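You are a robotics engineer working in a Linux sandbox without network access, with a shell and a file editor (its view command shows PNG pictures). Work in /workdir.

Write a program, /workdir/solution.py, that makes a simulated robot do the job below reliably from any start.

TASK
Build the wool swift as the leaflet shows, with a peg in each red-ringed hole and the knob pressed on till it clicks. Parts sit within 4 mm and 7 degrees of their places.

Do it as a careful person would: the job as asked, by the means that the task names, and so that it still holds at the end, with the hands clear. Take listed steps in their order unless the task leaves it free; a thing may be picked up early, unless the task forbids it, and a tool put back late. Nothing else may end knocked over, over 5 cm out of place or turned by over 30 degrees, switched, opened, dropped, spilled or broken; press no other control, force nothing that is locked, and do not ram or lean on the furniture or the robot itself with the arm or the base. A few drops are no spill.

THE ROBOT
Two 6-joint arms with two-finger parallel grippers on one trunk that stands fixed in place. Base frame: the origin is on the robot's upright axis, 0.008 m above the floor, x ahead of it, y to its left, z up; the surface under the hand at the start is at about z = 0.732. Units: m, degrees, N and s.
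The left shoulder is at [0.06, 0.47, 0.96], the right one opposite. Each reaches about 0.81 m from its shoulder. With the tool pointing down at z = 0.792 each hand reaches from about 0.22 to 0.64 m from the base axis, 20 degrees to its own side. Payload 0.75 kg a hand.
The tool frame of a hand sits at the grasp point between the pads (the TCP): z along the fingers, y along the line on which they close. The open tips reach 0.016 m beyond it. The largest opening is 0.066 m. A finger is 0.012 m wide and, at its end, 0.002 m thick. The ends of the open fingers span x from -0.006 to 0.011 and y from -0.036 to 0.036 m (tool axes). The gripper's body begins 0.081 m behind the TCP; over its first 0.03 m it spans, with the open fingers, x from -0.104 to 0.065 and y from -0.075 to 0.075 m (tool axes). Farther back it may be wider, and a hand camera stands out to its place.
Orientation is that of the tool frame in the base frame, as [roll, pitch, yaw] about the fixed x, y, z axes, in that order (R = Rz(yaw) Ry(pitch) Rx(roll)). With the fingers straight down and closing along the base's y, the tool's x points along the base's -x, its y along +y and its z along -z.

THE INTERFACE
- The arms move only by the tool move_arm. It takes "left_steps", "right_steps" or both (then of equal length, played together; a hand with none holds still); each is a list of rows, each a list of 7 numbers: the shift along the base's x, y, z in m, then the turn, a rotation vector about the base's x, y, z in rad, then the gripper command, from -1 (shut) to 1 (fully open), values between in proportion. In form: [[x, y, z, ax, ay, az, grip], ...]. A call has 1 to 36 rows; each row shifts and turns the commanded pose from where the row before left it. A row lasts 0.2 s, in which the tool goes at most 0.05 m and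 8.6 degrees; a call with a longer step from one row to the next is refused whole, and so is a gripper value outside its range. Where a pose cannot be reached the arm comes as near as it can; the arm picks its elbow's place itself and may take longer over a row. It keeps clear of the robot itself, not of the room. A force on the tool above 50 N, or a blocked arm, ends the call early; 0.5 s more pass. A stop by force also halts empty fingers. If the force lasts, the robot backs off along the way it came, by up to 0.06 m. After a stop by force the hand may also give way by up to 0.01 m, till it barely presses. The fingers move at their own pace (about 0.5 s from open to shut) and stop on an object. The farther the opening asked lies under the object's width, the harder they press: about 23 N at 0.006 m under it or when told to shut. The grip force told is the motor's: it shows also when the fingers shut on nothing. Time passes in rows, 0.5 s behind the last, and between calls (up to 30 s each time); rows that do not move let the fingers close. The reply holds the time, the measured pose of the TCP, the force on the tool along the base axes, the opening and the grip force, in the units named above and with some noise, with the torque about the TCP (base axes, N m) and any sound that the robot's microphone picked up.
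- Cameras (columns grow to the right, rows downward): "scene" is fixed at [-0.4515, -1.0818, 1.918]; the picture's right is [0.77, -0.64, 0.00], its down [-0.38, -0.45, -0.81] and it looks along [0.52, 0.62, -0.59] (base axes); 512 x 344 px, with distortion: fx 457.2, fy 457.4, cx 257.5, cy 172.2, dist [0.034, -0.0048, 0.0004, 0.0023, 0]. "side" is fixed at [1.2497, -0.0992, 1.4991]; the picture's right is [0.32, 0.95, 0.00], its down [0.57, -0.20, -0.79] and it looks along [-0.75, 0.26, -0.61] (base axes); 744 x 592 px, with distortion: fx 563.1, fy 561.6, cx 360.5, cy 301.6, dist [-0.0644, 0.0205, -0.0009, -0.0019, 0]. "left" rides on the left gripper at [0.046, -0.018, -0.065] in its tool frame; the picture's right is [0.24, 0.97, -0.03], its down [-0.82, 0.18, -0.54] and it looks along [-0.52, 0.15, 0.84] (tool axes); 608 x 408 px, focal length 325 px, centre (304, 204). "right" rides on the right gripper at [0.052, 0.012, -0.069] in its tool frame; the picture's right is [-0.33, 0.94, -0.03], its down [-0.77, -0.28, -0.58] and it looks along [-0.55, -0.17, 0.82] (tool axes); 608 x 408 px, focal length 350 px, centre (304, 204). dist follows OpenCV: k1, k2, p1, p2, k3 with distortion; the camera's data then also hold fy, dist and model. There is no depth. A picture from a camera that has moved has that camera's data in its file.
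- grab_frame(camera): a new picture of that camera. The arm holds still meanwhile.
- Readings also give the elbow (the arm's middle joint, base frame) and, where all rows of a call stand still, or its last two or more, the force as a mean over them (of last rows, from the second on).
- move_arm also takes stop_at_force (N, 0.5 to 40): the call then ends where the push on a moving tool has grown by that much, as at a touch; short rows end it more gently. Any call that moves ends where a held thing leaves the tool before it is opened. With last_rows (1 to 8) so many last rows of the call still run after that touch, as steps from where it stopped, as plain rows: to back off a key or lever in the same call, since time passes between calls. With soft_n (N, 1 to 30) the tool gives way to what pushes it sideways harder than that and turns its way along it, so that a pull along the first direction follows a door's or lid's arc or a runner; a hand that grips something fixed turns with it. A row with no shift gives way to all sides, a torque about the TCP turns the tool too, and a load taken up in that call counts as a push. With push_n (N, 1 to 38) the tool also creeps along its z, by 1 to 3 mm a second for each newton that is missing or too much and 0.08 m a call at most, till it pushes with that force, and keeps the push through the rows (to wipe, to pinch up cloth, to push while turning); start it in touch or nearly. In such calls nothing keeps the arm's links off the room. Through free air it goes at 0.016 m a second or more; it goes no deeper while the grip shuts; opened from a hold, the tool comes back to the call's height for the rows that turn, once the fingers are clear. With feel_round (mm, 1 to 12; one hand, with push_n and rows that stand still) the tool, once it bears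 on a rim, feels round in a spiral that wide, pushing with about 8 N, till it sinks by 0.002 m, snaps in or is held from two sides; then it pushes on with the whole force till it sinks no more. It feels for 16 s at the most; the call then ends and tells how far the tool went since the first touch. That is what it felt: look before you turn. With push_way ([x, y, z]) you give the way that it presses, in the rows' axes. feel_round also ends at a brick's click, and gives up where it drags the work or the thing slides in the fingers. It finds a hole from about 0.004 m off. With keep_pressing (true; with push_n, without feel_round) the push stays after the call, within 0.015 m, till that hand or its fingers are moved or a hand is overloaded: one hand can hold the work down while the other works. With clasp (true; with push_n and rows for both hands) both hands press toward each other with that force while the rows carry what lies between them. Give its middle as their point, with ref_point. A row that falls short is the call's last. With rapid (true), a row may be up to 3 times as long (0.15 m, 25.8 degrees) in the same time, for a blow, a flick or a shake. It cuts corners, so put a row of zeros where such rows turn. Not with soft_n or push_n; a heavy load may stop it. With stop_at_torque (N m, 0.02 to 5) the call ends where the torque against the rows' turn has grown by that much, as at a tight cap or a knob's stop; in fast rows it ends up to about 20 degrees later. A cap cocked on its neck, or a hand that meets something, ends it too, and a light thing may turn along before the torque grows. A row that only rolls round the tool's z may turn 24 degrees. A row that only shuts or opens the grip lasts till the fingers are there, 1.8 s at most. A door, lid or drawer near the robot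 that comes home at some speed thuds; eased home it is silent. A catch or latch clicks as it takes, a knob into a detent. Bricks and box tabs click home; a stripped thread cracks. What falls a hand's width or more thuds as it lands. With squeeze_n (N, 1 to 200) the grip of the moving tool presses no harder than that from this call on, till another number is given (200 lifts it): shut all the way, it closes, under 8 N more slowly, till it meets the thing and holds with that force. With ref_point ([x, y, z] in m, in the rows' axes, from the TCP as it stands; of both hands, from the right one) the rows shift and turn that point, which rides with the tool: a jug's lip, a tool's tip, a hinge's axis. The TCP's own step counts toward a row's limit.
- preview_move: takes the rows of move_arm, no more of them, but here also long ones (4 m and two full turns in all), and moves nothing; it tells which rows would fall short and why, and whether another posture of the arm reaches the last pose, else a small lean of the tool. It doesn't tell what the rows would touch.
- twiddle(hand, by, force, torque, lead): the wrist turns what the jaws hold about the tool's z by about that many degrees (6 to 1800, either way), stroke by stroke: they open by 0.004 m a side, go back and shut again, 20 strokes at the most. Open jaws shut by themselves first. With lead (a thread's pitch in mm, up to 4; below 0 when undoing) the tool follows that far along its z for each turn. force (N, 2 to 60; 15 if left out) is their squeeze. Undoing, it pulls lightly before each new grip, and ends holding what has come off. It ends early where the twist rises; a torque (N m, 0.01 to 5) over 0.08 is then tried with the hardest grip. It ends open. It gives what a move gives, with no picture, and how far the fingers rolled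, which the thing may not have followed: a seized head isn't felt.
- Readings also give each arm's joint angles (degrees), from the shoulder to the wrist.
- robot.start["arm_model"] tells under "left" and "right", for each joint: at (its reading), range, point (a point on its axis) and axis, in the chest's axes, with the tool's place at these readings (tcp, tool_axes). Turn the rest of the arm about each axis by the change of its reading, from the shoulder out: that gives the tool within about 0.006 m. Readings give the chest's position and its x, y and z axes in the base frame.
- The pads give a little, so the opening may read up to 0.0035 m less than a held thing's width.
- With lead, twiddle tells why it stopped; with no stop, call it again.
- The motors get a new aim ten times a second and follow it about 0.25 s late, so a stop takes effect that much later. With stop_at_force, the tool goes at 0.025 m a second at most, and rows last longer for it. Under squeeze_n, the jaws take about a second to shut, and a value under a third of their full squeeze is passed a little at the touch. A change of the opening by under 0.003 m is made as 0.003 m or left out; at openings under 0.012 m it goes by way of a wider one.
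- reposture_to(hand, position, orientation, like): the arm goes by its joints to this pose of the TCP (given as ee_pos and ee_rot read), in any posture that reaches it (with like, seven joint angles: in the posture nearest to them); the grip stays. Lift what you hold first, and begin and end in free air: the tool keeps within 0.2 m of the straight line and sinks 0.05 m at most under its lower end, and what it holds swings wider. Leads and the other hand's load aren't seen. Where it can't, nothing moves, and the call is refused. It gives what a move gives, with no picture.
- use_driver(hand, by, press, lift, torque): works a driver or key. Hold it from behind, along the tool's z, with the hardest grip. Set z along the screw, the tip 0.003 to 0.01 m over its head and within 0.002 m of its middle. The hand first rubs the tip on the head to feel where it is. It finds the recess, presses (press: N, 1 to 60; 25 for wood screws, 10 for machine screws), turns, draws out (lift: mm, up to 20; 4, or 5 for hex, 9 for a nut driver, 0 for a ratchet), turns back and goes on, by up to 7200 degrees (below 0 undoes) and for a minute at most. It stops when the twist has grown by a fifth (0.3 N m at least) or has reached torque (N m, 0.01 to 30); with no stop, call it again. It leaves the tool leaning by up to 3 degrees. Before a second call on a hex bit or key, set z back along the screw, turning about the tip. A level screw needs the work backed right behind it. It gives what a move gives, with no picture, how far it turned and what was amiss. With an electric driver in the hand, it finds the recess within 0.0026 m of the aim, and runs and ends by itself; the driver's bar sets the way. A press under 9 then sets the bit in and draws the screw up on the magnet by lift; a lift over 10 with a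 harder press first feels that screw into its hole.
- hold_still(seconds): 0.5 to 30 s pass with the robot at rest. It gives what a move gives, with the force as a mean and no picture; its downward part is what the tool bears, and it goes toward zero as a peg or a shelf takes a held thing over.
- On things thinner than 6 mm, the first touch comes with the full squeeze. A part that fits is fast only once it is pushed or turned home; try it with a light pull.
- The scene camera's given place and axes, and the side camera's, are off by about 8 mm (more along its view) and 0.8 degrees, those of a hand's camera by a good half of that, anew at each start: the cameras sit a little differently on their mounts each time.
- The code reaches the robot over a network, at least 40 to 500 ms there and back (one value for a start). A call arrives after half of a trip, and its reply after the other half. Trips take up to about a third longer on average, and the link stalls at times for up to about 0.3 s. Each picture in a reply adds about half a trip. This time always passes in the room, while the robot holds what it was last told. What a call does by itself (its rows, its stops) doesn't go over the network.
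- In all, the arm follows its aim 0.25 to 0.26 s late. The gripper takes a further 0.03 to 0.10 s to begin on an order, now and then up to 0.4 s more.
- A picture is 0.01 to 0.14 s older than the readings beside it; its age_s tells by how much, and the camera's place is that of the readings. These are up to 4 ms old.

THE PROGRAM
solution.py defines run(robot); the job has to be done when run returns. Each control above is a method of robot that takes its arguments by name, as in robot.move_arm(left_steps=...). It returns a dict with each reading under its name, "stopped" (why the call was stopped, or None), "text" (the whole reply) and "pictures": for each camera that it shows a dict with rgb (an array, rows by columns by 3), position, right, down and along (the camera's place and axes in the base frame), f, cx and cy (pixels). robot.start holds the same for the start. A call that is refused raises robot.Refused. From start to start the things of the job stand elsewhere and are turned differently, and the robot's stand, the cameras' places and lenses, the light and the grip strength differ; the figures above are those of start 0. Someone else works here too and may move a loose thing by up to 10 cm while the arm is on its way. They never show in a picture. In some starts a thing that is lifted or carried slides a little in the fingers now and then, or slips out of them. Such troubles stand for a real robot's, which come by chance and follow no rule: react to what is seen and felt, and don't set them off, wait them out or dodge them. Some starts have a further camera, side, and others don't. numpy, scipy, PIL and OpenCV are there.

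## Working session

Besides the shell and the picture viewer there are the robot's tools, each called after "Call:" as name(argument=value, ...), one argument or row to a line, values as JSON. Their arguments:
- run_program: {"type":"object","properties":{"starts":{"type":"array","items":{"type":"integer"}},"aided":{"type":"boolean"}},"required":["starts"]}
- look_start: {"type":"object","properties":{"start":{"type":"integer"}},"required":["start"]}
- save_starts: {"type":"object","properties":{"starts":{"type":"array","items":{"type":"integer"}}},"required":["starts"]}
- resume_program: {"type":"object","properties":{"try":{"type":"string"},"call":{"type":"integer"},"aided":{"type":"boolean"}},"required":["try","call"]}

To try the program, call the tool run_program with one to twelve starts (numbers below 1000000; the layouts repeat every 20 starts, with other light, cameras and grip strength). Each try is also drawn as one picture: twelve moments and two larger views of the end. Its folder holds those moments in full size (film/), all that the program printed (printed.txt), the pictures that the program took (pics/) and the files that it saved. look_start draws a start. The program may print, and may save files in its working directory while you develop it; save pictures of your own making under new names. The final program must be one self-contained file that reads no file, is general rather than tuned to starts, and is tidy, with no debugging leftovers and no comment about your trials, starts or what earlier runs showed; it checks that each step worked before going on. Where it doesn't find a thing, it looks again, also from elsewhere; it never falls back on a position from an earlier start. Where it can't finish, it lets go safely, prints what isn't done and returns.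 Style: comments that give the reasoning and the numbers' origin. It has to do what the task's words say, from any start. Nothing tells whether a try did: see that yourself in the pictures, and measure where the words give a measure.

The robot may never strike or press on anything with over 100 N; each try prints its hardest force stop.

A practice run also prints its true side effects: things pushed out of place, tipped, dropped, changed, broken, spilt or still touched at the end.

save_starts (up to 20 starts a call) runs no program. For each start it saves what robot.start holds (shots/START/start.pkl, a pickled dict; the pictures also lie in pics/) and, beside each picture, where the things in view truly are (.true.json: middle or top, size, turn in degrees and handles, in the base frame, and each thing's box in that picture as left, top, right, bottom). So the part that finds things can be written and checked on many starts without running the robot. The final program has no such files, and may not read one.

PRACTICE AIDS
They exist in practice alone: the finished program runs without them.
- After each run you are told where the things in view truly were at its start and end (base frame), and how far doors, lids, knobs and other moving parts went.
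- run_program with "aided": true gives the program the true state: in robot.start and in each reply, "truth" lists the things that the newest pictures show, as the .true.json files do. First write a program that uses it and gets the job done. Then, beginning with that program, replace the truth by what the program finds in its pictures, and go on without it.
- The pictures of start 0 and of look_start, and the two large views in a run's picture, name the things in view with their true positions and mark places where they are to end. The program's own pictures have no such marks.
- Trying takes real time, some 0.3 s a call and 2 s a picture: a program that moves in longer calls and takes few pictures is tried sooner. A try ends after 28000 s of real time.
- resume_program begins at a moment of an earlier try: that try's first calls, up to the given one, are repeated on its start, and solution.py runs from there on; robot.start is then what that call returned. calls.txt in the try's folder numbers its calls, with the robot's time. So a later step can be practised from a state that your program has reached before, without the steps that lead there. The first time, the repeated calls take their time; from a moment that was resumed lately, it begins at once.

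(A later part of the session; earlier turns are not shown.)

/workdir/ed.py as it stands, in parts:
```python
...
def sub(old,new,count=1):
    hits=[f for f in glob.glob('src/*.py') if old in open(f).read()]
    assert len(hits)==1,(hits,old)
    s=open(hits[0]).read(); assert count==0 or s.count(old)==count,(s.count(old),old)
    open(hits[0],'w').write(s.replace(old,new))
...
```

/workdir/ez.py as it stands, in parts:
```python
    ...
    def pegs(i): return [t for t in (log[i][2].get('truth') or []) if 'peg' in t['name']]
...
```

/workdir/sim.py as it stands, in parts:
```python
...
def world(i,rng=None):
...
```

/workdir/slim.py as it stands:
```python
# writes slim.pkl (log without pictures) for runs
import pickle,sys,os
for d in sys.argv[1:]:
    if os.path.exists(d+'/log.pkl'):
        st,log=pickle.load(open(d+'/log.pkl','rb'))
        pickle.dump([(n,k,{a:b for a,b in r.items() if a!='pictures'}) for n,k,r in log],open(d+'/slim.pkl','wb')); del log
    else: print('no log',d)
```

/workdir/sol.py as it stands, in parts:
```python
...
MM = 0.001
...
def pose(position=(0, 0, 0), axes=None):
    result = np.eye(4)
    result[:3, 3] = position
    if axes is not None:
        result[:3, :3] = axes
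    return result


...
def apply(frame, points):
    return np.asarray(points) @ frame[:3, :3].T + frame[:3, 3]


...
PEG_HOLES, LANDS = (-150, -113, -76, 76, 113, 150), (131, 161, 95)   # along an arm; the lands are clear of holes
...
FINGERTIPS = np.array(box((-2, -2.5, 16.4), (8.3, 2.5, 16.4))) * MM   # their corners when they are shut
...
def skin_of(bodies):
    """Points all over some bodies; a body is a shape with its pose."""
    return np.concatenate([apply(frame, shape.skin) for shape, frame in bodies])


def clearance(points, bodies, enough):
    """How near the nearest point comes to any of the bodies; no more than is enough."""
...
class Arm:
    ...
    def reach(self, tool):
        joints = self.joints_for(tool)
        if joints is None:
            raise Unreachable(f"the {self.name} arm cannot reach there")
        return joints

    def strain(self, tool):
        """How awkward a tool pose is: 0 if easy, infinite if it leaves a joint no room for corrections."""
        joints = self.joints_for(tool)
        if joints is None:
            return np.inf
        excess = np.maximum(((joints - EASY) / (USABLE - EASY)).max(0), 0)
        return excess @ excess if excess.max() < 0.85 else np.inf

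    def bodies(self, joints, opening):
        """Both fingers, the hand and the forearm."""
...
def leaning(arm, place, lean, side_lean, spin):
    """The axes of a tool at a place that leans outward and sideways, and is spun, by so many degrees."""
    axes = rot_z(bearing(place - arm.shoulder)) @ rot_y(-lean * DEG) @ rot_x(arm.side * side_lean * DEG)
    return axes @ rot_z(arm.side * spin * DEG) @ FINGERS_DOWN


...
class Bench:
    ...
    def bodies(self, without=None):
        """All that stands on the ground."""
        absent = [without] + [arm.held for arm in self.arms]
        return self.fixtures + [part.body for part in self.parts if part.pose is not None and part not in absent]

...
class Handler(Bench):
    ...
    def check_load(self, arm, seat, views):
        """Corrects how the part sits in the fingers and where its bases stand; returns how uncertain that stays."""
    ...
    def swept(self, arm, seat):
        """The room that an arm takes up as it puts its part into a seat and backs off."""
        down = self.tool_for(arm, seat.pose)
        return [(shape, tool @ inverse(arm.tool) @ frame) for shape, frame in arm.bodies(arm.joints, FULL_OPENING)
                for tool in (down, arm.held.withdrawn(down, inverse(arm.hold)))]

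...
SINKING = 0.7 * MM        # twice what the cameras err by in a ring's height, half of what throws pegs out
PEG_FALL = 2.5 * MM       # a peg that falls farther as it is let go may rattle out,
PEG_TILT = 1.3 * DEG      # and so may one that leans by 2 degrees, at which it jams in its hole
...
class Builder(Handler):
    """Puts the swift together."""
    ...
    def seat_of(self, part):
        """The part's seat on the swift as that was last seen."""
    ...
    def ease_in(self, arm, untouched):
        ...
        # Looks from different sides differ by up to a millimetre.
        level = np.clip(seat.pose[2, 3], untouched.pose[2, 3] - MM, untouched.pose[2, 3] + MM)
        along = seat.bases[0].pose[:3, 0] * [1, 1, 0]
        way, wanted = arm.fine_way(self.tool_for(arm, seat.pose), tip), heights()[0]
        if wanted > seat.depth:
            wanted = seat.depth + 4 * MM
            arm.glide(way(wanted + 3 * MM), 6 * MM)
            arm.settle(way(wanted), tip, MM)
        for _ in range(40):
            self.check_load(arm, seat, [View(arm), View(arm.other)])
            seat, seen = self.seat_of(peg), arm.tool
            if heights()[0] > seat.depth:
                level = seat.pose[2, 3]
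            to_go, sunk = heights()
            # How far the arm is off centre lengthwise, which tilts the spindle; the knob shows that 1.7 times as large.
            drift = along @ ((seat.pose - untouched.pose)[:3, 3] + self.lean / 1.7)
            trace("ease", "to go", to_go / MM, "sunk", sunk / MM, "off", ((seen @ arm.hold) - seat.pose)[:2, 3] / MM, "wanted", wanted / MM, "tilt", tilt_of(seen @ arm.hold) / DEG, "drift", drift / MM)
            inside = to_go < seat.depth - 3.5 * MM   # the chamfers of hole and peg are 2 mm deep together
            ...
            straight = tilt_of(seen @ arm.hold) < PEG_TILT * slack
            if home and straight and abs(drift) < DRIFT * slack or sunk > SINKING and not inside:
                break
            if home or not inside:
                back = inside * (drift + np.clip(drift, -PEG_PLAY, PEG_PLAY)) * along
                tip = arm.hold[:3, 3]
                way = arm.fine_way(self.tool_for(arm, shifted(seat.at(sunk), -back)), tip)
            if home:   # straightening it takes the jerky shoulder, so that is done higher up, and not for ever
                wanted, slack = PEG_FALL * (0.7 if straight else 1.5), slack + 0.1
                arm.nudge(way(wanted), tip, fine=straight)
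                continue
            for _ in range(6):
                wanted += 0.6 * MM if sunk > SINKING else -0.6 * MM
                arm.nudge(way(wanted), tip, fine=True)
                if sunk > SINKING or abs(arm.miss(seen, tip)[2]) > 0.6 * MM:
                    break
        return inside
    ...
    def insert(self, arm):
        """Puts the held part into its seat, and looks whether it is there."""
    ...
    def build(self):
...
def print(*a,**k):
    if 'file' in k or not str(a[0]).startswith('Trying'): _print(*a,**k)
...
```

```bash
cd /workdir && export OMP_NUM_THREADS=1 && cat sim.py | head -120; cat ed.py
```

```text
# sim.py [layouts]: the whole logic on a perfect kinematic robot with oracle perception
import sol as S, numpy as np, sys, time, traceback
from tools import *
from scipy.spatial.transform import Rotation
MM,DEG=S.MM,S.DEG
class Fake:
    class Refused(Exception): pass
    def __init__(s,i): s.start=load(i)
W={}
def play(arm,rows):
    B=W['B']; W['rows']+=len(rows); W['calls']+=1
    arm.joints=arm.aim.copy(); arm.read_pose=arm.forward(arm.joints); held=W.get(arm.name)
    if held: held[0].true=arm.tool@held[1]
    if held and arm.opening>0:
        p=held[0]; W[arm.name]=held=None
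        if p in B.pegs and S.norm((p.true-B.seat_of(p).pose)[:2,3])<.002: p.true=B.seat_of(p).pose
    if not held and arm.opening==0 and arm.gap>0:
        for p in B.parts:
            if p.shape.distance(S.apply(S.inverse(p.true)@arm.tool,S.PAD[None]),.02)<.0095: W[arm.name]=held=(p,S.inverse(arm.tool)@p.true)
    arm.gap=held[0].span(S.inverse(held[1])) if held else arm.opening
    if abs(arm.opening-.013)<1e-6 and arm.tool[2,3]<B.knob.true[2,3]+B.knob.height+.013: arm.clicks+=1
S.Arm.play=play
def vinit(v,arm):
    W['pics']+=1; v.arm=arm; v.joints=arm.joints; v.place()
S.View.__init__=vinit
S.View.shows=lambda s,p,o=():np.ones(len(p),bool)
def refit(B,part,views,spread=None,guesses=(),enough=0):
    ok=min(S.norm(S.apply(g,part.shape.middle)-S.apply(part.true,part.shape.middle)) for g in (guesses or [part.pose]))<.012
    if ok: part.pose=part.true
    return ok
S.Bench.refit=refit
S.Handler.check_load=lambda B,arm,seat,views:0
class Se:
    def __init__(s,*a): pass
S.Search=Se
import types
S.Bench.sightings=lambda B,p,*a:[types.SimpleNamespace(pose=p.true,support=1)]
S.best_of=lambda f:list(f)[0]
def find(B,parts,search):
    for p in parts: p.pose=p.true
    return True
S.Bench.find=find
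class FF:
    def __init__(s,*a): s.pose,s.growth,s.support,s.state=W['board'],W['scale']/W['B'].scale,1,np.zeros(7)
def world(i,rng=None):
    T=truth(i); b=[t for t in T if 'board' in t['name']][0]; sc=b['size'][0]/.88
    B=W['B']=S.Builder(Fake(i)); B.level=b['foot_top_z'][0]+.01*sc; B.scale=sc
    B.board=S.pose([*b['centre'][:2],B.level],S.rot_z((b['yaw']+90)*DEG)); B.furnish(); B.make_kit()
    pool=list(T)
    for p in B.parts:
        key={'foot':'swift foot','light arm':'swift arm','dark arm':'swift arm'}.get(p.name,'peg' if 'peg' in p.name else p.name)
        C=sorted([t for t in pool if key in t['name']],key=lambda t:t['centre'][1] if 'arm' in key else np.hypot(t['centre'][0]-.06,t['centre'][1]+.47))
        t=C[0]; pool.remove(t)
        if i==18 and p.name=='knob': t=dict(t,centre=[.482,-.463,B.table+p.height/2],tilt=180)
        R=S.rot_z(t['yaw']*DEG)
        if t['tilt']:
            if isinstance(p,S.Bar) and t['tilt']>8: R=min([R@S.rot_x(k*t['tilt']*DEG) for k in(1,-1)],key=lambda R:-R[1,2])
            elif not isinstance(p,S.Bar): R=R@S.rot_y(t['tilt']*DEG)
        p.true=S.pose(t['centre'],R)@S.pose(-p.shape.middle); p.pose=p.true
    B.peg_shoulder=B.arms[1].shoulder; B.rings=[(bar,k*.113*sc) for bar in(B.light_arm,B.dark_arm) for k in(-1,1)]
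    B.take_stock=lambda:None
    return B
def scatter(B,rng,lying):
    for p in B.parts:
        if rng.random()<.5:
            for _ in range(50):
                R=S.rot_y(np.pi/2) if lying and not isinstance(p,S.Bar) and rng.random()<.6 else np.eye(3)
                a=rng.uniform(0,6.3); turn=S.bearing(p.true[:3,0])+rng.uniform(-.3,.3) if isinstance(p,S.Bar) else rng.uniform(0,6.3)
                f=S.pose([*(p.middle[:2]+rng.uniform(.03,.1)*np.array([np.cos(a),np.sin(a)])),0],S.rot_z(turn))@S.resting(p.shape,R,B.level)
                loc=S.apply(S.inverse(B.board)@f,p.shape.middle)
                if S.clearance(S.apply(f,p.shape.skin),B.bodies(p),.01)>.008 and np.all(abs(loc[:2])<[.16,.41]): p.true=p.pose=f; break
if __name__=='__main__':
  for a in sys.argv[1:] or map(str,range(20)):
    i,_,seed=a.partition(':'); i=int(i); W.clear(); W.update(rows=0,calls=0,pics=0); t=time.time(); S._OUT=open(f'v/sim_{a}.txt','w'); S.print=lambda *a,**k:print(*a,**k) if 'file' in k else 0
    B=world(i); S.PATIENCE=3 if seed[:1]=="u" else 10
    if seed[:1]=='f':
        for p,k in zip((B.foot,B.cross_foot,B.light_arm,B.dark_arm),seed[1:]): p.true=p.pose=S.shifted(p.true@p.rolls[int(k)],(int(k)%2)*(p.width-p.height)/2*S.UP)
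    elif seed[:1]=='u':
        rng=np.random.default_rng(int(seed[1:])*100+i); B.site=B.choose_site()
        for p in B.stack: p.true=p.pose=B.seat_of(p).pose; p.mounted=True
        B.arms[0].clicks=1
        for p in B.pegs[1:]:
            for _ in range(500):
                f=S.pose([*(B.site[:2,3]+rng.uniform(-.16,.16,2)),0],S.rot_z(rng.uniform(0,6.3)))@S.resting(p.shape,S.rot_y(np.pi/2),B.level)
                pts=S.apply(f,p.shape.skin)
                if S.clearance(pts,B.bodies(p),.01)>.001 and S.clearance(pts+.035*S.UP,B.bodies(p),.01)<0: p.true=p.pose=f; break
    elif seed: scatter(B,np.random.default_rng(int(seed)*100+i),int(seed)%2)
    try: B.build(); B.leave()
    except Exception: print(traceback.format_exc()[-400:])
    L=open(f'v/sim_{a}.txt').read().split('\n'); import collections
    costs=[L[k-1].split()[-1][:3]+l.split(' at ')[0].split()[-1][0] for k,l in enumerate(L) if l.startswith('[0] grip')]
    costs+=['S'+l.split()[5][:3] for l in L if l.startswith('[0] steady')]; costs.insert(0,'%d'%(S.bearing(B.site[:3,0])/DEG))
    print(a,B.site is not None and B.site[:2,3].round(2),' '.join(costs),W['calls'],W['rows'],W['pics'],'t%.0f'%(time.time()-t),dict(collections.Counter(l[12:] for l in L if 'SETBACK' in l)),[p.name for p in B.parts if not p.mounted],flush=True)
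import glob
def sub(old,new,count=1):
    hits=[f for f in glob.glob('src/*.py') if old in open(f).read()]
    assert len(hits)==1,(hits,old)
    s=open(hits[0]).read(); assert count==0 or s.count(old)==count,(s.count(old),old)
    open(hits[0],'w').write(s.replace(old,new))
def between(a,b,new):
    hits=[f for f in glob.glob('src/*.py') if a in open(f).read()]
    assert len(hits)==1,(hits,a)
    s=open(hits[0]).read(); assert s.count(a)==1,a; i=s.index(a); j=s.index(b,i+1) if b else len(s)
    open(hits[0],'w').write(s[:i]+new+s[j:])
```

```bash
cd /workdir && cat src/60_bench.py
```

```text
# ---------------------------------------------------------------- the bench: what is where, and getting about

# Poses for the first look round, varied so that every joint's error shows. The TCP's x, its y to the arm's own
# side, its height over the table, then the lean outward, the lean sideways and the spin in degrees.
SURVEY = [(0.33, 0.30, 0.30, -20, 0, 0), (0.24, 0.33, 0.22, -15, 10, 60), (0.42, 0.35, 0.26, -25, -10, 80),
          (0.50, 0.33, 0.22, -15, 0, 10), (0.52, 0.28, 0.26, 5, 10, -70), (0.40, 0.24, 0.20, -15, -12, -50),
          (0.27, 0.16, 0.24, -15, 0, 30), (0.42, 0.12, 0.27, 0, 12, 70), (0.33, 0.03, 0.22, -5, 0, 10),
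          (0.38, -0.03, 0.17, 25, 0, 45), (0.44, 0.02, 0.19, 25, -10, -40), (0.46, 0.06, 0.18, 20, 5, 110),
          (0.36, 0.02, 0.17, 10, 10, -85), (0.45, 0.05, 0.18, 30, 0, 0)]
REST = (0.32, 0.38, 0.24, -5, 0, 0)
# Where parts may lie, from the board's middle: up to the table's near edge and its ends, and a little beyond the board.
WORK_AREA = box((-0.19, -0.58, 0), (0.29, 0.58, 0))
TABLE_HEIGHT = 0.75   # roughly, as described; the felt's own height comes from the calibration
FINGER_TINT = (1.06, 1, 0.85)   # the grey fingers in the room's warm light, as a camera without a cast shows them
ROOM = 0.02           # kept from all things on the way: the arm was found to stray by 4 mm, and 16 at the most
PATIENCE = 10         # tries for each part
# Supports from which a fit is worth a closer look, is believed, and is beyond doubt; wrong ones get about 0.1.
FAINT, SEEN, PLAIN = 0.15, 0.22, 0.36


def leaning(arm, place, lean, side_lean, spin):
    """The axes of a tool at a place that leans outward and sideways, and is spun, by so many degrees."""
    axes = rot_z(bearing(place - arm.shoulder)) @ rot_y(-lean * DEG) @ rot_x(arm.side * side_lean * DEG)
    return axes @ rot_z(arm.side * spin * DEG) @ FINGERS_DOWN


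def survey_pose(arm, x, y, height, *angles):
    place = np.array([x, y * arm.side, TABLE_HEIGHT + height])
    return pose(place, leaning(arm, place, *angles))


def cheapest(options, *further_costs):
    """The cheapest of (cost, option) pairs. Further costs are slow, so they are asked only where they can matter."""
    least, best = np.inf, None
    for cost, option in sorted(options, key=lambda pair: pair[0]):
        for further_cost in further_costs:
            cost += further_cost(option) if cost < least else 0
        if cost < least:
            least, best = cost, option
    return least, best


def spreads(shift, rise, roll, turn):
    """What a Fit lets a resting part do, from mm and degrees."""
    return [shift * MM, shift * MM, rise * MM, roll * DEG, min(roll, turn) * DEG, turn * DEG, 0]


class Bench:
    """The robot's knowledge of the board and the parts, and its ways of looking and moving among them."""

    def __init__(self, robot):
        self.arms = left, right = Arm(robot, "left"), Arm(robot, "right")
        left.other, right.other = right, left
        self.parts = []
        self.level = TABLE_HEIGHT                # of the felt
        self.board, self.scale = None, 1.0
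        self.ground, self.fixtures, self.clutter = [], [(PLATFORM, np.eye(4))], []

    # ---- moving

    def bodies(self, without=None):
        """All that stands on the ground."""
        absent = [without] + [arm.held for arm in self.arms]
        return self.fixtures + [part.body for part in self.parts if part.pose is not None and part not in absent]

    def route(self, arm, goal, other_joints):
        """The ways that take the tool to a pose: straight out into free air, across, and straight in; or None."""
        obstacles, other_arm = self.bodies() + self.ground, arm.other.laden(other_joints)

        def room(joints):
            """From the things, and from the other arm, which strays too."""
            points = skin_of(arm.laden(joints))
            return np.array([clearance(points, obstacles, 2 * ROOM), clearance(points, other_arm, 2 * ROOM) - 0.01])

        def exits(start):
            tool, cramped = arm.tool_at(start), room(start)
            if cramped.min() > ROOM:
                yield 0, [start]
            home = unit(survey_pose(arm, *REST)[:3, 3] - tool[:3, 3])
            for toll, direction in ((1, UP), (1.3, -tool[:3, 2]), (1.5, unit(UP + home)), (1.7, home)):
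                for distance in (0.02, 0.04, 0.07, 0.11, 0.17):
                    way = arm.line(tool, shifted(tool, distance * direction))
                    rooms = np.array([room(joints) for joints in way[-4:]] if way else [-np.inf])
                    if np.any(rooms < np.minimum(cramped - 2 * MM, ROOM)):
                        toll *= 3   # on such a short, slow stretch half the room will do if it must
                    if np.any(rooms < np.minimum(cramped - 2 * MM, ROOM / 2)):
                        break
                    if rooms[-1].min() > ROOM:
                        yield toll * distance, [start, *way]

        def blocked(ends):
            across = arm.swing(ends[0][-1], ends[1][-1], 0.02)
            return 0 if all(room(joints).min() > 0.9 * ROOM for joints in across[2::4] + across) else np.inf

        end = arm.reach(goal)
        if room(end)[1] < ROOM:
            return None
        ends = [arm.aim], [end]
        if room(arm.aim).min() < ROOM or blocked(ends):
            pairs = itertools.product(exits(arm.aim), exits(end))
            _, ends = cheapest([(a + b, (out, back)) for (a, out), (b, back) in pairs], blocked)
        return ends and (ends[0][1:], arm.swing(ends[0][-1], ends[1][-1]), ends[1][-2::-1])

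    def travel(self, arm, goal, has_priority=True):
        """Takes the tool to a pose. If need be, the other arm is parked first, and then this one on its way."""
        ways = self.route(arm, goal, arm.other.joints)
        for each in (arm.other, arm):
            if ways is None and has_priority:
                self.park(each, has_priority=False)
                ways = self.route(arm, goal, arm.other.joints)
        if ways is None:
            raise Unreachable(f"the {arm.name} arm has no free way")
        arm.move(*ways)

    def park(self, arm, has_priority=True):
        rest = survey_pose(arm, *REST)
        if norm(arm.miss(rest, PAD)) > 0.04:
            self.travel(arm, rest, has_priority)

    # ---- looking

    def look(self, points, earlier=(), arms=None, distance=0.16, keep_off=()):
        """A new view of some points, from another side than the earlier views and with little in the way."""
        centre = points.mean(0)
        points = points[::len(points) // 60 + 1]
        sights = [unit(centre - view.eye) for view in earlier]
        options = []
        for arm in arms or [arm for arm in self.arms if not arm.held]:
            camera, radial = arm.camera, bearing(centre - arm.shoulder)
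            for turn, lean, side_lean in itertools.product(range(-90, 91, 30), range(-20, 56, 15), range(-40, 41, 20)):
                axes = rot_z(radial + turn * DEG) @ rot_y(-lean * DEG) @ rot_x(side_lean * DEG) @ FINGERS_DOWN
                # The fingers fill the picture's lower corners, so aim with its middle or its upper half.
                for row, farther in itertools.product((-0.35, -0.05), (1, 1.25, 1.6)):
                    sight = axes @ camera[:3, :3] @ unit(np.array([0, row, 1]))
                    tool = pose(centre - sight * distance * farther - axes @ camera[:3, 3], axes)
                    sameness = sum(np.exp((sight @ other - 1) / 0.2) for other in sights)
                    options.append((arm.strain(tool) + 3 * sameness + 2 * farther + (sight[2] + 0.7) ** 2 * 4
                                    + norm(arm.miss(tool, PAD)), (arm, tool)))

        def hindrance(option):
            arm, tool = option
            own = arm.bodies(arm.joints_for(tool), FULL_OPENING)
            busy = arm.other.bodies(arm.other.joints, arm.other.gap) if arm.other.held else []
            load = arm.other.laden(arm.other.joints) if busy else []
            skin = skin_of(own)
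            if clearance(skin, self.bodies() + self.ground + self.clutter + load + list(keep_off), 0.033) < 0.033:
                return np.inf
            eye = tool @ arm.camera
            local = apply(inverse(eye), points)
            outside = np.any(abs(local[:, :2]) > local[:, 2:] * [0.8, 0.55], 1)
            return 4 * np.mean(outside | hidden_by(own[:2] + busy + self.fixtures[:1], points, eye[:3, 3], 2 * MM))

        def cut_off(option):
            other = option[0].other
            stance = other.joints if other.held else other.reach(survey_pose(other, *REST))
            return np.inf if self.route(*option, stance) is None else 0

        _, choice = cheapest(sorted(options, key=lambda pair: pair[0])[:500], hindrance, cut_off)
        if choice is None:
            raise Unreachable("there is no place to look from")
        arm, tool = choice
        self.travel(arm, tool)
        if arm.opening < FULL_OPENING:
            arm.set_opening(FULL_OPENING)
        return View(arm)

    def look_at(self, part, earlier=(), arms=None):
        distance = 0.14 + 0.25 * norm(part.shape.high - part.shape.low)
        return self.look(apply(part.pose, part.shape.skin), earlier, arms, distance)

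    def fit(self, part, guess, views, spread):
        heading = guess[:3, 0] if tilt_of(guess) < 45 * DEG or isinstance(part, Bar) else guess[:3, 2]
        pivot = pose(apply(guess, part.shape.middle), rot_z(bearing(heading)))
        loads = [arm.laden(arm.joints)[-1] for arm in self.arms if arm.held]
        return Fit(part.shape, guess, pivot, spread, views, self.bodies(part) + loads)

    def refit(self, part, views, spread=spreads(4, 2, 3, 3), guesses=(), enough=SEEN):
        """Corrects a part's pose by these views; tells whether they show it near its supposed pose or a guess."""
        fit = best_of(self.fit(part, guess, views, spread) for guess in guesses or [part.pose])
        trace("refit", part.name, "support", fit.support, "moved", (apply(fit.pose, part.shape.middle) - part.middle) / MM, "tilt", tilt_of(fit.pose) / DEG, "doubt", fit.doubt(part.shape.middle) / MM, show=(views, part.shape, fit.pose))
        seen = fit.support > enough * part.contrast
        if seen:
            part.pose, part.doubt = fit.pose, fit.doubt
        return seen

    def colour_of(self, shape, frame, views, others):
        """The colour of what the views show at a shape's upper half."""
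        points = apply(frame, shape.middle + 0.7 * (shape.skin - shape.middle))
        points = points[points[:, 2] >= np.percentile(points[:, 2], 65)]
        seen = [(view, points[view.shows(points, others)]) for view in views]
        colours = [sample(view.colours, view.project(spots)[None])[0] for view, spots in seen if len(spots)]
        return np.median(np.concatenate(colours), 0) if colours else np.zeros(3)

    # ---- finding

    def sightings(self, part, search, levels, count, askew):
        """The fits of a part where a search suggests it at these levels, either upright or askew."""
        searches = [search]
        if part.holders:   # a search of its own round them, where bolder edges elsewhere do not crowd it out
            searches.append(Search(search.views, np.concatenate([apply(at, 0.08 * spokes(8)) for at in part.holders])))
        rankings = [ranking for each, level in itertools.product(searches, levels)
                    for ranking in part.candidates(each, level, askew)]
        for ranking in rankings + ([] if askew else [part.holders]):
            possible = (guess for guess in ranking if self.is_vacant(part, guess, 0.3) and self.is_borne(part, guess))
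            for guess in itertools.islice(possible, count):
                fit = self.fit(part, guess, search.views, spreads(3, 3, 6, 2 if isinstance(part, Bar) else 6))
                trace("   candidate", part.name, guess[:3, 3].round(3), "support", fit.support, "tilt", tilt_of(fit.pose) / DEG, self.colour_of(part.shape, fit.pose, search.views, self.bodies()), self.is_likely(part, fit)) if fit.support > 0.15 else 0
                if fit.support > FAINT * part.contrast and self.is_likely(part, fit):
                    yield fit

    def find(self, parts, search):
        """Gives poses to as many of some like parts as a search shows on the felt or on the table."""
        fits = []
        for askew, enough in ((False, PLAIN), (True, SEEN)):
            fits += self.sightings(parts[-1], search, [self.level, self.table], len(parts) + 5, askew)
            for part in parts:
                part.pose = None
            for part in parts:
                best = best_of(fit for fit in fits if self.is_vacant(part, fit.pose, 0.12))
                if best and best.support > enough * part.contrast:
                    part.pose = best.pose
                    trace("found", part.name, part.middle.round(3), "support", best.support, "tilt", tilt_of(part.pose) / DEG)
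            if parts[-1].pose is not None:
                return

    def is_vacant(self, part, frame, share):
        """Whether no more than a share of the part would be inside other parts at this pose."""
        points = apply(frame, part.shape.middle + 0.8 * (part.shape.skin - part.shape.middle))
        inside = [shape.contains(apply(inverse(at), points)) for shape, at in self.bodies(part)[len(self.fixtures):]]
        return not inside or np.any(inside, 0).mean() <= share

    def is_borne(self, part, frame):
        """Whether something would be close under the part on all sides of its middle at this pose."""
        points, things = apply(frame, part.shape.skin), self.ground + self.bodies(part)
        sides = spokes(4) @ (points - apply(frame, part.shape.middle)).T > -8 * MM
        return all(clearance(points[side] - 5 * MM * UP, things, 3 * MM) < 3 * MM for side in sides)

    def is_likely(self, part, fit):
        """Whether a fit has the part's colour and is not sunk into the ground, another part or, lying, a holder."""
        solid = self.ground + (self.fixtures if tilt_of(fit.pose) > 45 * DEG else [])
        return (clearance(apply(fit.pose, part.shape.skin), solid, MM) > -3.5 * MM
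                and self.is_vacant(part, fit.pose, 0.2)
                and part.may_look(self.colour_of(part.shape, fit.pose, fit.views, self.bodies())))

    def recognise(self, part, views, enough=SEEN):
        """Adds two close views of where a part is thought to be; tells whether they show it."""
        try:
            views.append(self.look_at(part, views[-1:]))
            views.append(self.look_at(part, views[-1:], [views[-1].arm]))
        except Unreachable:
            return False
        turning = 3 if isinstance(part, Bar) else 6
        return self.refit(part, views[-2:], spreads(4, 2, turning, turning), part.lookalikes(), enough)

    def locate(self, part):
        """Returns two close views of a part. If it is gone, it is sought round about there, then all over the table."""
        views, last = [], part.pose
        if last is not None and self.recognise(part, views):
            return views
        # It may lie on the table, on the felt, or on any bar.
        tops = [each.pose[2, 3] + each.height for each in self.parts if isinstance(each, Bar) and each.mounted]
        levels = [self.level, self.table, *np.unique(np.rint(np.array([self.level + 0.021, *tops]) / LAYER)) * LAYER]
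        likely = part.holders[:1] if last is None else [last]
        rounds = [(PLAIN, [*frame[:2, 3], self.level] + 0.07 * spokes(5)) for frame in likely]
        for near, far, count in ((-0.09, 0.12, 7), (-0.04, 0.18, 8)):
            sweep = [[x, y, 0] for x, end in ((near, 0.46), (far, -0.46)) for y in np.linspace(-end, end, count)]
            rounds.append((SEEN, apply(self.board, sweep)))
        for enough, spots in rounds:
            for spot in spots:
                with contextlib.suppress(Unreachable):
                    views.append(self.look(spot + 0.08 * spokes(12), views[-2:], distance=0.25))
            part.pose, search = None, Search(list(views), apply(self.board, WORK_AREA))
            fits = [fit for askew in (False, True) for fit in self.sightings(part, search, levels, 6, askew)]
            for _ in range(6):   # from afar a false find may look as good as the true one
                if fits:
                    part.pose = best_of(fits).pose
                    fits = [fit for fit in fits if norm((fit.pose - part.pose)[:3, 3]) > 8 * MM]
                    if self.recognise(part, views, enough) and self.is_vacant(part, part.pose, 0.2):
                        return views[-2:]
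            part.pose = last
        part.tries += PATIENCE // 2   # it may well have left the table
        raise Setback(f"the {part.name} is nowhere to be seen")

    @property
    def table(self):
        return self.level - BOARD[2] * self.scale * MM

    def survey(self):
        """Looks round with both hands, calibrates them, finds the board, and returns the views."""
        def visit(arm, *where):
            arm.move(arm.swing(arm.aim, arm.solve(survey_pose(arm, *where))))

        for arm in self.arms:
            visit(arm, *SURVEY[0])
        views = []
        for ahead in (0.0, 0.05):
            for arm in self.arms:
                for x, *rest in SURVEY:
                    visit(arm, x + ahead, *rest)
                    views.append(View(arm))
                visit(arm, *REST)
                arm.cast = np.median([view.finger_tint() for view in views[-len(SURVEY):]], 0) / FINGER_TINT
            self.level, doubt = calibrate(self.arms, views, TABLE_HEIGHT)
            trace("level", self.level, "doubt", doubt / MM)
            if doubt < 0.5 * MM:
                self.find_board(views)
                self.furnish()
                return views
        raise Setback("the arms could not be calibrated on the felt")

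    def find_board(self, views):
        """The board's pose and the kit's scale: roughly from where the green ends, then by the edges."""
        def green_within(image, size):
            rows, columns = 2 * np.rint(size / 6).astype(int) + 1
            return cv2.boxFilter(image, -1, (columns, rows), normalize=False, borderType=cv2.BORDER_CONSTANT)

        grid = level_grid(*WORKSPACE, 3 * MM, self.level)
        green, seen = np.sum([[view.from_above(image, grid) * (norm(grid - view.eye) < 0.6)
                               for image in (view.felt() * view.unscreened, view.unscreened)] for view in views], 0)
        share, middle = np.minimum(green / (seen + 1), 0.5), grid.mean((0, 1))
        options = []
        for turn in np.arange(-20, 21) * DEG:
            turned = (grid - middle) @ rot_z(turn).T + middle
            upright = sample(share, (turned - grid[0, 0])[..., 1::-1] / (3 * MM))
            for scale in np.arange(0.86, 1.1, 0.01):
                felt = (BOARD[:2] - 2 * BOARD_RIM) * scale
                inner, exact, outer = [green_within(upright, felt + border) for border in (-30, 0, 30)]
                score = (exact - inner) - (outer - exact)
                options.append((-score.max(), (pose(turned.reshape(-1, 3)[score.argmax()], rot_z(turn)), scale)))
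        self.board, self.scale = cheapest(options)[1]
        for shifts in (np.arange(-4, 5) * 0.015, [0]):   # an arm of the swift may cover one end of the felt
            shape, guesses = board_shape(self.scale), [self.board @ pose([0, shift, 0]) for shift in shifts]
            fit = best_of(Fit(shape, guess, guess, [6 * MM, 8 * MM, 0, 0, 0, DEG, 0.015], views) for guess in guesses)
            trace("board", fit.pose[:3, 3], bearing(fit.pose[:3, 0]) / DEG, self.scale * fit.growth, "support", fit.support, fit.state)
            self.board, self.scale = fit.pose, self.scale * fit.growth
        if fit.support < SEEN:
            raise Setback("the board is not to be seen")

    def furnish(self):
        """Sets up what the hands have to keep clear of round the board."""
        half, thickness = BOARD[:2] / 2, BOARD[2]
        slabs = [box((*-half, -thickness), (*half, 0)), box((-400, -900, -50), (900, 900, -thickness))]
        self.ground = [(Shape(slabs, scale=self.scale, spacing=500), self.board)]
        shelf = box((60, 595, -100), (900, 900, 900))   # it stands at the table's left end
        self.fixtures += [(board_shape(self.scale), self.board), (Shape([shelf], spacing=500), self.board)]
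        # What lies beyond the board is not the kit's and is not looked into: looks keep well above it.
        beyond = box((half[0] + 30, -900, 0), (900, 900, 120))
        self.clutter = [(Shape([beyond], scale=self.scale, spacing=500), self.board)]
```

```bash
cd /workdir && export OMP_NUM_THREADS=1 && (python sim.py 0 1 2 3 4 5 6 7 8 9 > /tmp/s1.txt 2>&1 & python sim.py 10 11 12 13 14 15 16 17 18 19 > /tmp/s2.txt 2>&1; wait); cat /tmp/s1.txt /tmp/s2.txt | cut -c1-200; grep -n "LANDS\|FINGERTIPS" src/*.py | cut -c1-200
```

```text
0 [ 0.38 -0.04] 59 0.5r 1.2l 0.4r 1.8r 0.9l 1.6l 2.2r 0.3r 0.2r 0.2r 0.2r Sinf S0.6 Sinf S1.6 371 2239 208 t38 {} []
1 [0.4 0. ] 59 0.5r 2.0l 0.3r 5.8r 0.6l 1.1l 0.7r 0.5r 0.2r 0.5r 0.2r Sinf S0.4 S1.0 S1.8 371 2398 168 t36 {} []
2 [0.36 0.04] 10 0.5l 1.1l 0.4r 1.7r 0.5l 1.8l 1.7r 0.3r 1.1r 0.2r 0.2r Sinf Sinf S2.0 S1.6 374 2331 210 t40 {} []
3 [0.4  0.04] 40 1.6l 3.8l 0.5r 1.7r 0.5l 1.0l 1.1r 1.7r 0.2r 0.5r 0.2r Sinf S1.0 S1.0 S1.9 376 2434 170 t37 {} []
4 [ 0.44 -0.02] 50 1.5l 0.5r 1.0l 0.4r 1.6r 0.9l 1.3l 1.5r 0.6r 0.2r 0.4r 0.2r Sinf S1.5 S0.8 S2.1 389 2499 176 t38 {} []
5 [0.4  0.08] 59 0.5l 1.7l 0.6r 2.0r 0.5l 1.0l 1.0r 2.2r 0.2r 1.6r 0.2r Sinf S0.1 S1.4 S2.2 372 2392 158 t36 {} []
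6 [ 0.39 -0.04] 50 1.1r 1.8l 0.4r 2.1r 0.7l 1.5l 0.8r 0.3r 0.2r 0.2r 0.2r Sinf S1.2 S2.1 S1.9 372 2403 170 t39 {} []
7 [0.42 0.02] 59 0.7l 2.4l 0.4r 1.4r 0.6l 1.0l 0.8r 0.8r 0.2r 0.7r 0.2r Sinf S0.4 S0.9 S1.7 373 2422 170 t35 {} []
8 [ 0.45 -0.04] 50 0.5r 1.1l 0.4r 1.7r 1.0l 2.4l 1.0r 0.5r 0.2r 0.4r 0.2r Sinf S2.4 S0.8 S1.9 375 2346 160 t34 {} []
9 [0.48 0.  ] 50 2.2l 0.7r 1.2l 0.5r 4.4r 1.7l 1.9l 0.9r 1.7r 0.2r 1.0r 0.3r Sinf S6.8 S0.8 S2.1 391 2584 166 t33 {} []
10 [0.4  0.04] 70 1.0l 1.4l 0.4r 4.5r 0.5l 0.9l 0.8r 1.1r 1.3r 0.2r 0.3r Sinf S1.4 S3.0 S2.4 370 2300 168 t40 {} []
11 [0.42 0.08] 59 1.6l 1.7l 0.5l 4.9l 0.5l 1.1l 0.8l 2.5r 0.2r 1.9r 0.2r Sinf S1.9 S1.0 S2.2 371 2381 164 t42 {} []
12 [0.4 0. ] 59 0.5r 1.1l 0.4r 1.6r 0.6l 1.2l 1.5r 0.5r 0.2r 0.5r 0.2r Sinf S0.4 S1.0 S1.8 373 2313 168 t38 {} []
13 [0.45 0.02] 59 1.2l 1.8l 0.5r 5.6l 0.6l 1.2l 8.9r 1.1r 0.2r 1.4r 0.3r Sinf S0.5 S1.1 S2.0 382 2514 160 t35 {} []
14 [0.42 0.02] 50 0.9l 1.1l 0.4r 2.0r 0.6l 1.2l 3.0r 1.0r 0.2r 0.6r 0.2r Sinf S0.8 S1.7 S2.3 371 2311 158 t36 {} []
15 [ 0.48 -0.04] 50 0.5r 1.3l 0.4r 3.4r 1.3l 2.7l 1.0r 0.7r 0.2r 0.7r 0.2r Sinf Sinf S0.8 S1.9 376 2363 184 t34 {} []
16 [ 0.42 -0.04] 50 0.5r 1.2l 0.4r 1.5r 0.9l 6.0l 0.8r 0.4r 0.2r 0.3r 0.2r Sinf S1.6 S1.0 S2.2 373 2402 170 t35 {} []
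17 [ 0.44 -0.04] 59 1.2r 1.2l 0.4r 1.5r 1.2l 4.3l 0.9r 0.4r 0.2r 0.5r 0.2r Sinf S4.6 S1.1 S1.7 374 2377 170 t34 {} []
18 [ 0.42 -0.02] 59 0.7r 1.2l 0.4r 1.5r 0.7l 1.5l 5.4r 3.5r 0.4r 0.2r 0.4r 0.2r Sinf S0.5 S1.2 S1.9 390 2609 176 t70 {} []
19 [0.38 0.06] 59 0.5l 1.1l 0.5r 1.7r 0.5l 0.9l 1.1r 1.2r 0.2r 0.8r 0.2r Sinf S0.3 S4.0 S2.1 374 2492 158 t35 {} []
src/10_shape.py:153:PEG_HOLES, LANDS = (-150, -113, -76, 76, 113, 150), (131, 161, 95)   # along an arm; the lands are clear of holes
src/10_shape.py:164:FINGERTIPS = np.array(box((-2, -2.5, 16.4), (8.3, 2.5, 16.4))) * MM   # their corners when they are shut
src/70_build.py:164:        for rank, along in enumerate(LANDS):
src/70_build.py:168:                tip = FINGERTIPS[np.argmin(FINGERTIPS @ axes[2])]
```

```bash
cd /workdir && export OMP_NUM_THREADS=1 && cat > /tmp/q.py <<'E'
import sys; sys.path.insert(0,'/workdir')
import sim, sol as S, numpy as np, itertools, collections
from sol import *
W=sim.W
orig=S.Builder.rest_for
def rf(self,arm,peg):
    c=orig(self,arm,peg)
    k=self.pegs.index(peg)
    bar, place = self.rings[k]
    print('peg',k+1,'seat',self.seat_of(peg).pose[:3,3].round(3),'tool z',arm.other.tool[:3,2].round(2),'tool x',arm.other.tool[:3,0].round(2),'ok',c is not None,file=sys.stderr)
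    if c is None and k:
        things, busy = self.bodies(bar) + self.ground + self.clutter, self.swept(arm.other, self.seat_of(peg))
        rows=[]
        for rank, along in enumerate(LANDS+(56,)):
            spot = apply(bar.pose, [-np.sign(place) * along * self.scale * MM, 0, bar.height])
            for lean, side_lean, spin in itertools.product(range(-10, 61, 10), range(-45, 46, 15), range(-90, 91, 30)):
                axes = leaning(arm, spot, lean, side_lean, spin)
                tip = FINGERTIPS[np.argmin(FINGERTIPS @ axes[2])]
                tool = pose(spot - axes @ tip, axes)
                s=arm.strain(tool)
                if s<np.inf:
                    b=arm.bodies(arm.reach(tool),0)
                    rows.append((along,lean,side_lean,spin,s,clearance(skin_of(b), things, 0.04)/MM, clearance(skin_of(b[2:]), [bar.body], 0.04)/MM, clearance(skin_of(b), busy, 0.055)/MM - 15))
        R=np.array(rows); R=R[np.argsort(-R[:,5:].min(1))]; print(len(R),'\n',R[:8].round(1),file=sys.stderr)
    return c
S.Builder.rest_for=rf
np.set_printoptions(suppress=True,linewidth=150)
for i in map(int,sys.argv[1:]):
    W.clear(); W.update(rows=0,calls=0,pics=0); S._OUT=open('/tmp/simq%d.txt'%i,'w'); S.print=lambda *a,**k:print(*a,**k) if 'file' in k else 0
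    B=sim.world(i); print('layout',i,file=sys.stderr); B.build()
E
(python /tmp/q.py 0 15 > /tmp/s1.txt 2>&1 & python /tmp/q.py 2 > /tmp/s2.txt 2>&1; wait); cat /tmp/s1.txt /tmp/s2.txt; grep -n "PLATFORM" src/10_shape.py; grep -n "class Peg" -A32 src/50_part.py
```

```text
layout 0
peg 1 seat [0.356 0.067 0.787] tool z [ 0.17  0.3  -0.94] tool x [-0.47 -0.81 -0.34] ok False
peg 2 seat [ 0.269 -0.059  0.787] tool z [ 0.26  0.   -0.97] tool x [-0.97  0.   -0.26] ok True
peg 3 seat [ 0.482 -0.021  0.786] tool z [ 0.3   0.3  -0.91] tool x [-0.64 -0.64 -0.42] ok False
1138 
 [[161.    0.   15.   90.    0.1  13.1  40.   14.7]
 [161.   10.   15.   60.    0.   12.7  40.   19. ]
 [161.   10.   15.   90.    0.    9.9  40.   17.2]
 [161.   50.  -30.  -30.    0.6   8.2  29.6  19.4]
 [161.   10.   15.   30.    0.    7.8  40.   23.5]
 [161.   50.  -30.    0.    0.4   6.9  33.7  15.8]
 [161.   10.   15.    0.    0.    6.8  40.   32.3]
 [161.    0.   15.   60.    0.2   6.7  40.   11.4]]
peg 4 seat [ 0.394 -0.147  0.786] tool z [ 0.26 -0.   -0.97] tool x [-0.97 -0.   -0.26] ok True
layout 15
peg 1 seat [0.48  0.072 0.798] tool z [ 0.45  0.45 -0.77] tool x [-0.54 -0.54 -0.64] ok False
peg 2 seat [ 0.369 -0.04   0.798] tool z [ 0.26 -0.   -0.97] tool x [-0.97  0.   -0.26] ok False
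156 
 [[131.   60.  -15.   60.    1.3   9.9  27.2  24.2]
 [131.   50.    0.    0.    1.3   6.   17.1   8.5]
 [131.   50.    0.   30.    1.3   2.9  15.6  12.8]
 [131.   60.  -15.    0.    1.2   1.2  26.6  18.9]
 [131.   50.    0.   90.    1.2   0.5  17.   13.3]
 [ 95.   50.  -15.   30.    0.6  -0.2  29.6  14.1]
 [ 56.   50.  -15.    0.    0.3  -0.3  33.2   0.6]
 [ 56.   50.  -15.   90.    0.3  -0.5  26.8   7.1]]
peg 3 seat [ 0.592 -0.04   0.797] tool z [ 0.45  0.45 -0.77] tool x [-0.54 -0.54 -0.64] ok True
peg 4 seat [ 0.48  -0.152  0.797] tool z [ 0.41  0.11 -0.91] tool x [-0.88 -0.23 -0.42] ok True
layout 2
peg 1 seat [0.277 0.11  0.802] tool z [ 0.11  0.41 -0.91] tool x [-0.23 -0.88 -0.42] ok False
peg 2 seat [0.43  0.123 0.801] tool z [ 0.32  0.56 -0.77] tool x [-0.38 -0.66 -0.64] ok False
1187 
 [[161.   10.   30.  -90.    0.2   3.2  40.    6.8]
 [161.   40.   15.  -60.    0.3   1.8  40.    8. ]
 [161.   20.   30.  -60.    0.    8.4  40.    1.8]
 [131.   10.   30.  -90.    0.1   3.2  40.    1.2]
 [161.   30.   15.  -60.    0.   17.1  40.   -1.8]
 [161.   40.   15.  -30.    0.3  -1.8  40.    5.8]
 [131.   20.   30.  -60.    0.    8.4  40.   -2. ]
 [161.   30.   30.  -60.    0.   -2.1  40.   16.3]]
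peg 3 seat [ 0.29  -0.043  0.801] tool z [ 0.26 -0.   -0.97] tool x [-0.97  0.   -0.26] ok True
peg 4 seat [ 0.443 -0.03   0.801] tool z [ 0.24  0.24 -0.94] tool x [-0.66 -0.66 -0.34] ok True
168:PLATFORM = Shape([box((-180, -600, 773), (183, 600, 835))]
175:class Peg(Round):
176-    profile, grip_heights = PEG, [50, 62, 74]
177-
178-    def may_look(self, colour):
179-        """Pale wood, which burns out to white where the light falls on it."""
180-        red, green, blue = colour
181-        return red > (1.0 if blue > 155 else 1.1) * blue and 0.58 * red < green < 1.04 * red
182-
183-    def lookalikes(self):
184-        """One that has been put into its hole may have jumped and be stuck there aslant."""
185-        tilts = 14 * DEG * spokes(6) if self.takes and tilt_of(self.pose) < 7 * DEG else []
186-        return [self.pose] + [self.pose @ pose(7 * MM * UP, rot(tilt)) for tilt in tilts]
187-
188-
```

```bash
cd /workdir && export OMP_NUM_THREADS=1 && python - <<'E'
from ed import *
sub("PEG_FALL = 2.5 * MM       # a peg","PEG_FALL = 1.3 * MM       # a peg")
sub("wanted, slack = PEG_FALL * (0.7 if straight else 1.5), slack + 0.1","wanted, slack = PEG_FALL * (0.7 if straight else 2.7), slack + 0.1")
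sub("        for _ in range(40):\n            self.check_load(arm, seat, [View","        for _ in range(50):\n            self.check_load(arm, seat, [View")
E
grep -e SETBACK -e REPLY -e DROPPED runs/037_start213/trace.txt | cut -c1-170 | head -50; cat runs/037_start213/printed.txt | tail -20; ls runs/037_start213 | head -20; cat tr.py tl.py
```

```text
[169] SETBACK the right arm has no free way
[349] SETBACK the knob cannot be drawn out from under the swift
[355] SETBACK the knob cannot be drawn out from under the swift
[361] SETBACK the knob cannot be drawn out from under the swift
[437] SETBACK the knob does not go in
[531] REPLY move_arm None ['heard: snap']
[757] SETBACK the peg 2 is nowhere to be seen
[823] REPLY move_arm None ['heard: thud']
[825] SETBACK the peg 3 is not seen in its seat
[853] SETBACK no grip takes the peg 1 to its seat
[955] SETBACK the peg 3 is nowhere to be seen
[1042] SETBACK no grip takes the peg 1 to its seat
[1049] SETBACK no grip takes the peg 1 to its seat
[1055] SETBACK no grip takes the peg 1 to its seat
[1061] SETBACK no grip takes the peg 1 to its seat
[1067] SETBACK no grip takes the peg 1 to its seat
[1073] SETBACK no grip takes the peg 1 to its seat
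[1150] SETBACK the peg 2 is nowhere to be seen
ALLS: raise _Cut()
                                                    ^^^^^^^^^^^^
<run_path>._Cut

calls.txt
film
film.png
log.pkl
log.tmp
pics
printed.txt
show.pkl
slim.pkl
solution.py
trace.txt
# tr.py run lo hi [names] [x]: readings and truth by call (x: truth only)
import pickle,numpy as np,sys,os
run,lo,hi=sys.argv[1],int(sys.argv[2]),int(sys.argv[3]); names=sys.argv[4].split(',') if len(sys.argv)>4 else ['peg']; moves=len(sys.argv)<6
if not os.path.exists(f'runs/{run}/slim.pkl'): os.system(f'python slim.py runs/{run}')
log=pickle.load(open(f'runs/{run}/slim.pkl','rb')); last=None
for i in range(lo,min(hi,len(log))):
    n,k,r=log[i]
    t=[(x['name'][-3:],*[round(c*1000) for c in x['centre']],x.get('tilt'),int(x.get('yaw',0))) for x in r.get('truth') or [] if any(m in x['name'] for m in names)]
    s=' '.join(str(x).replace(' ','').replace("'",'') for x in t if x not in (last or [])); last=t
    if n=='grab_frame' or not moves:
        if s: print(i,n[0],s)
    else:
        h='left' if 'left_steps' in k else 'right'; q=np.array(k[h+'_steps'])
        print(i,h[0],len(q),*(q[:,:3].sum(0)*1000).round(1),'g',round(q[-1,6],1),'->',*(np.array(r[h+'_ee_pos'])*1000).round(1),'F',*np.round(r[h+'_contact_force']).astype(int),'gap',r[h+'_finger_gap'],r[h+'_finger_force'],r.get('heard') or '',s)
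# tl.py RUN lo hi [regex]: trace lines in a range of calls, compact
import sys,re
for l in open(f'runs/{sys.argv[1]}/trace.txt'):
    if l[:1]=='[' and int(sys.argv[2])<=int(l[1:l.index(']')])<=int(sys.argv[3]) and re.search(sys.argv[4] if len(sys.argv)>4 else 'ease|sink|SETB|relevel',l) and 'candidate' not in l:
        print(re.sub(r'-?\d+\.\d+',lambda m:'%.1f'%float(m.group()) if 'support' not in l else '%.2f'%float(m.group()),re.sub(' +',' ',l.strip()))[:150])
```

```bash
cd /workdir && export OMP_NUM_THREADS=1 && python tr.py 037_start213 0 540 knob x | cut -c1-100 | awk 'NR%2==1' | head -70; python tl.py 037_start213 290 540 'plan|grip |SETB|stopover|put |DROP' | head -40
```

```text
0 m (nob,533,-96,758,0,-80)
377 m (nob,531,-97,759,0,-80)
379 m (nob,560,-96,793,1,-80)
381 g (nob,426,38,847,2,-1)
387 m (nob,423,44,834,1,-1)
389 m (nob,424,45,832,1,-1)
391 m (nob,426,46,834,1,-1)
393 m (nob,426,46,833,1,-1)
396 m (nob,425,45,831,1,-1)
399 m (nob,425,45,830,0,-1)
401 m (nob,424,44,844,1,-1)
409 m (nob,424,46,834,2,0)
411 m (nob,424,47,832,2,-1)
414 m (nob,425,48,831,3,-1)
416 m (nob,424,47,830,3,-1)
418 m (nob,424,47,831,2,-1)
420 g (nob,423,47,842,2,0)
427 m (nob,426,47,834,7,0)
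429 m (nob,424,47,831,7,-1)
432 m (nob,424,47,831,7,-1)
434 m (nob,424,48,831,7,0)
438 m (nob,421,46,889,6,0)
448 m (nob,413,-237,792,7,29)
455 m (nob,415,-235,780,3,29)
457 m (nob,417,-234,780,3,29)
459 m (nob,417,-233,776,3,29)
461 m (nob,417,-233,771,3,29)
463 m (nob,417,-234,764,2,29)
465 m (nob,417,-233,760,2,29)
473 m (nob,417,-232,758,0,29)
490 m (nob,421,42,840,0,101)
497 m (nob,426,47,834,2,101)
499 m (nob,423,45,831,2,101)
501 m (nob,423,46,832,2,101)
503 m (nob,425,48,832,2,100)
505 m (nob,424,46,830,2,101)
507 m (nob,423,46,826,2,101)
509 m (nob,423,46,822,2,101)
511 m (nob,424,46,821,2,101)
513 m (nob,424,47,821,3,101)
525 m (nob,425,46,821,2,101)
527 m (nob,424,46,820,3,101)
529 m (nob,423,46,820,4,101)
531 m (nob,423,47,820,3,101)
[308] plan dark arm cost 1.1
[308] grip dark arm left at [31. 0. 14.] lean -10.0 play 26.0 take [ -7.8 50.9 67. -4.8 73.5 -24.1]
[317] put [ 55.6 50.1 60.4 -10.2 69.8 -101.1]
[349] plan knob cost 59.4
[349] grip knob right at [-2.9 0. 22. ] lean 20.0 play 18.0 take [ 43.6 58.3 51.8 -18.6 61.5 65.5]
[349] SETBACK the knob cannot be drawn out from under the swift
[355] plan knob cost 61.4
[355] grip knob right at [-2.2 0. 22.2] lean 15.0 play 7.0 take [ 42.6 63.4 40.5 -13.9 72. 73. ]
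[355] SETBACK the knob cannot be drawn out from under the swift
[361] plan knob cost 61.1
[361] grip knob right at [ 2.9 0. 22. ] lean -20.0 play 26.0 take [ 44.2 56.5 55.9 -19.6 58.1 -114.2]
[361] SETBACK the knob cannot be drawn out from under the swift
[367] plan knob cost 14.2
[367] grip knob right at [-2.9 0. 22. ] lean 20.0 play 26.0 take [ 44.1 58.6 51.3 -19.7 62.5 70. ]
[380] put [53.7 51. 54. 1.1 56.4 -8. ]
[437] SETBACK the knob does not go in
[447] put [ 22.9 31.5 109.4 39.2 39.4 -99.7]
[481] plan knob cost 1.1
[481] grip knob right at [ 0. 0. 14.] lean 25.0 play 26.0 take [ 44.4 32.2 108.9 -41.5 38.4 102.3]
[490] put [56.6 49.9 59. -8. 47.9 14.4]
```

```bash
cd /workdir && export OMP_NUM_THREADS=1 && python tl.py 037_start213 540 760 'plan|grip |SETB|stopover|put |DROP|refit peg|seated|steady' | head -50; python tr.py 037_start213 530 760 peg x | cut -c1-150 | awk 'NR<12 || NR%8==0' | head -40
```

```text
[544] refit peg 1 support 0.48 moved [-0.00 0.03 0.01] tilt 0.29 doubt 0.24 #106
[544] seated? peg 1 [ 161.5 -372.3 -45.2] tilt 0.3 turn 0.8
[544] plan peg 1 cost 0.9
[544] grip peg 1 right at [ 0. 0. 50.] lean 40.0 play 26.0 take [ 16.2 39.4 92.2 56. 40.2 -99.4]
[547] refit peg 1 support 0.41 moved [ 0.03 -0.19 0.04] tilt 0.24 doubt 0.59 #107
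[547] refit peg 1 support 0.48 moved [ 0.02 0.15 -0.04] tilt 0.28 doubt 0.18 #108
[552] refit peg 1 support 0.43 moved [ 0.06 -0.21 0.02] tilt 0.16 doubt 0.59 #109
[552] refit peg 1 support 0.51 moved [-0.01 0.18 -0.05] tilt 0.23 doubt 0.18 #110
[556] put [63.5 55.2 50.5 -4.8 35.6 5. ]
[562] steady peg 1 cost inf None
[594] steady peg 1 cost inf None
[677] refit peg 1 support 0.54 moved [-0.20 0.42 0.79 ] tilt 0.08 doubt 0.34 #158
[677] seated? peg 1 [-0.1 -0.0 0.4] tilt 0.1 turn 0.0
[682] refit peg 2 support 0.06 moved [-3.20 -5.70 2.10] tilt 3.15 doubt 0.37 #159
[697] refit peg 2 support 0.05 moved [-0.70 0.30 2.20] tilt 79.99 doubt 0.45 #160
[757] SETBACK the peg 2 is nowhere to be seen
530 m (peg,543,-184,766,87,-114) (peg,621,-153,801,0,-71) (peg,541,-223,801,0,-20) (peg,621,-223,801,0,52)
554 m (peg,542,-223,801,0,-20)
555 m (peg,541,-222,832,0,-20)
556 m (peg,378,149,876,0,-32)
557 m (peg,378,149,873,0,-32)
563 m (peg,379,149,861,2,-32)
565 m (peg,380,149,862,1,-32)
566 m (peg,379,150,862,1,-32)
569 m (peg,380,150,863,1,-32)
570 m (peg,380,151,862,1,-32)
571 m (peg,378,149,858,1,-32)
579 m (peg,379,149,857,1,-32)
603 m (peg,379,149,861,2,-32)
620 m (peg,379,150,857,1,-33)
658 m (peg,378,148,843,0,-33)
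```

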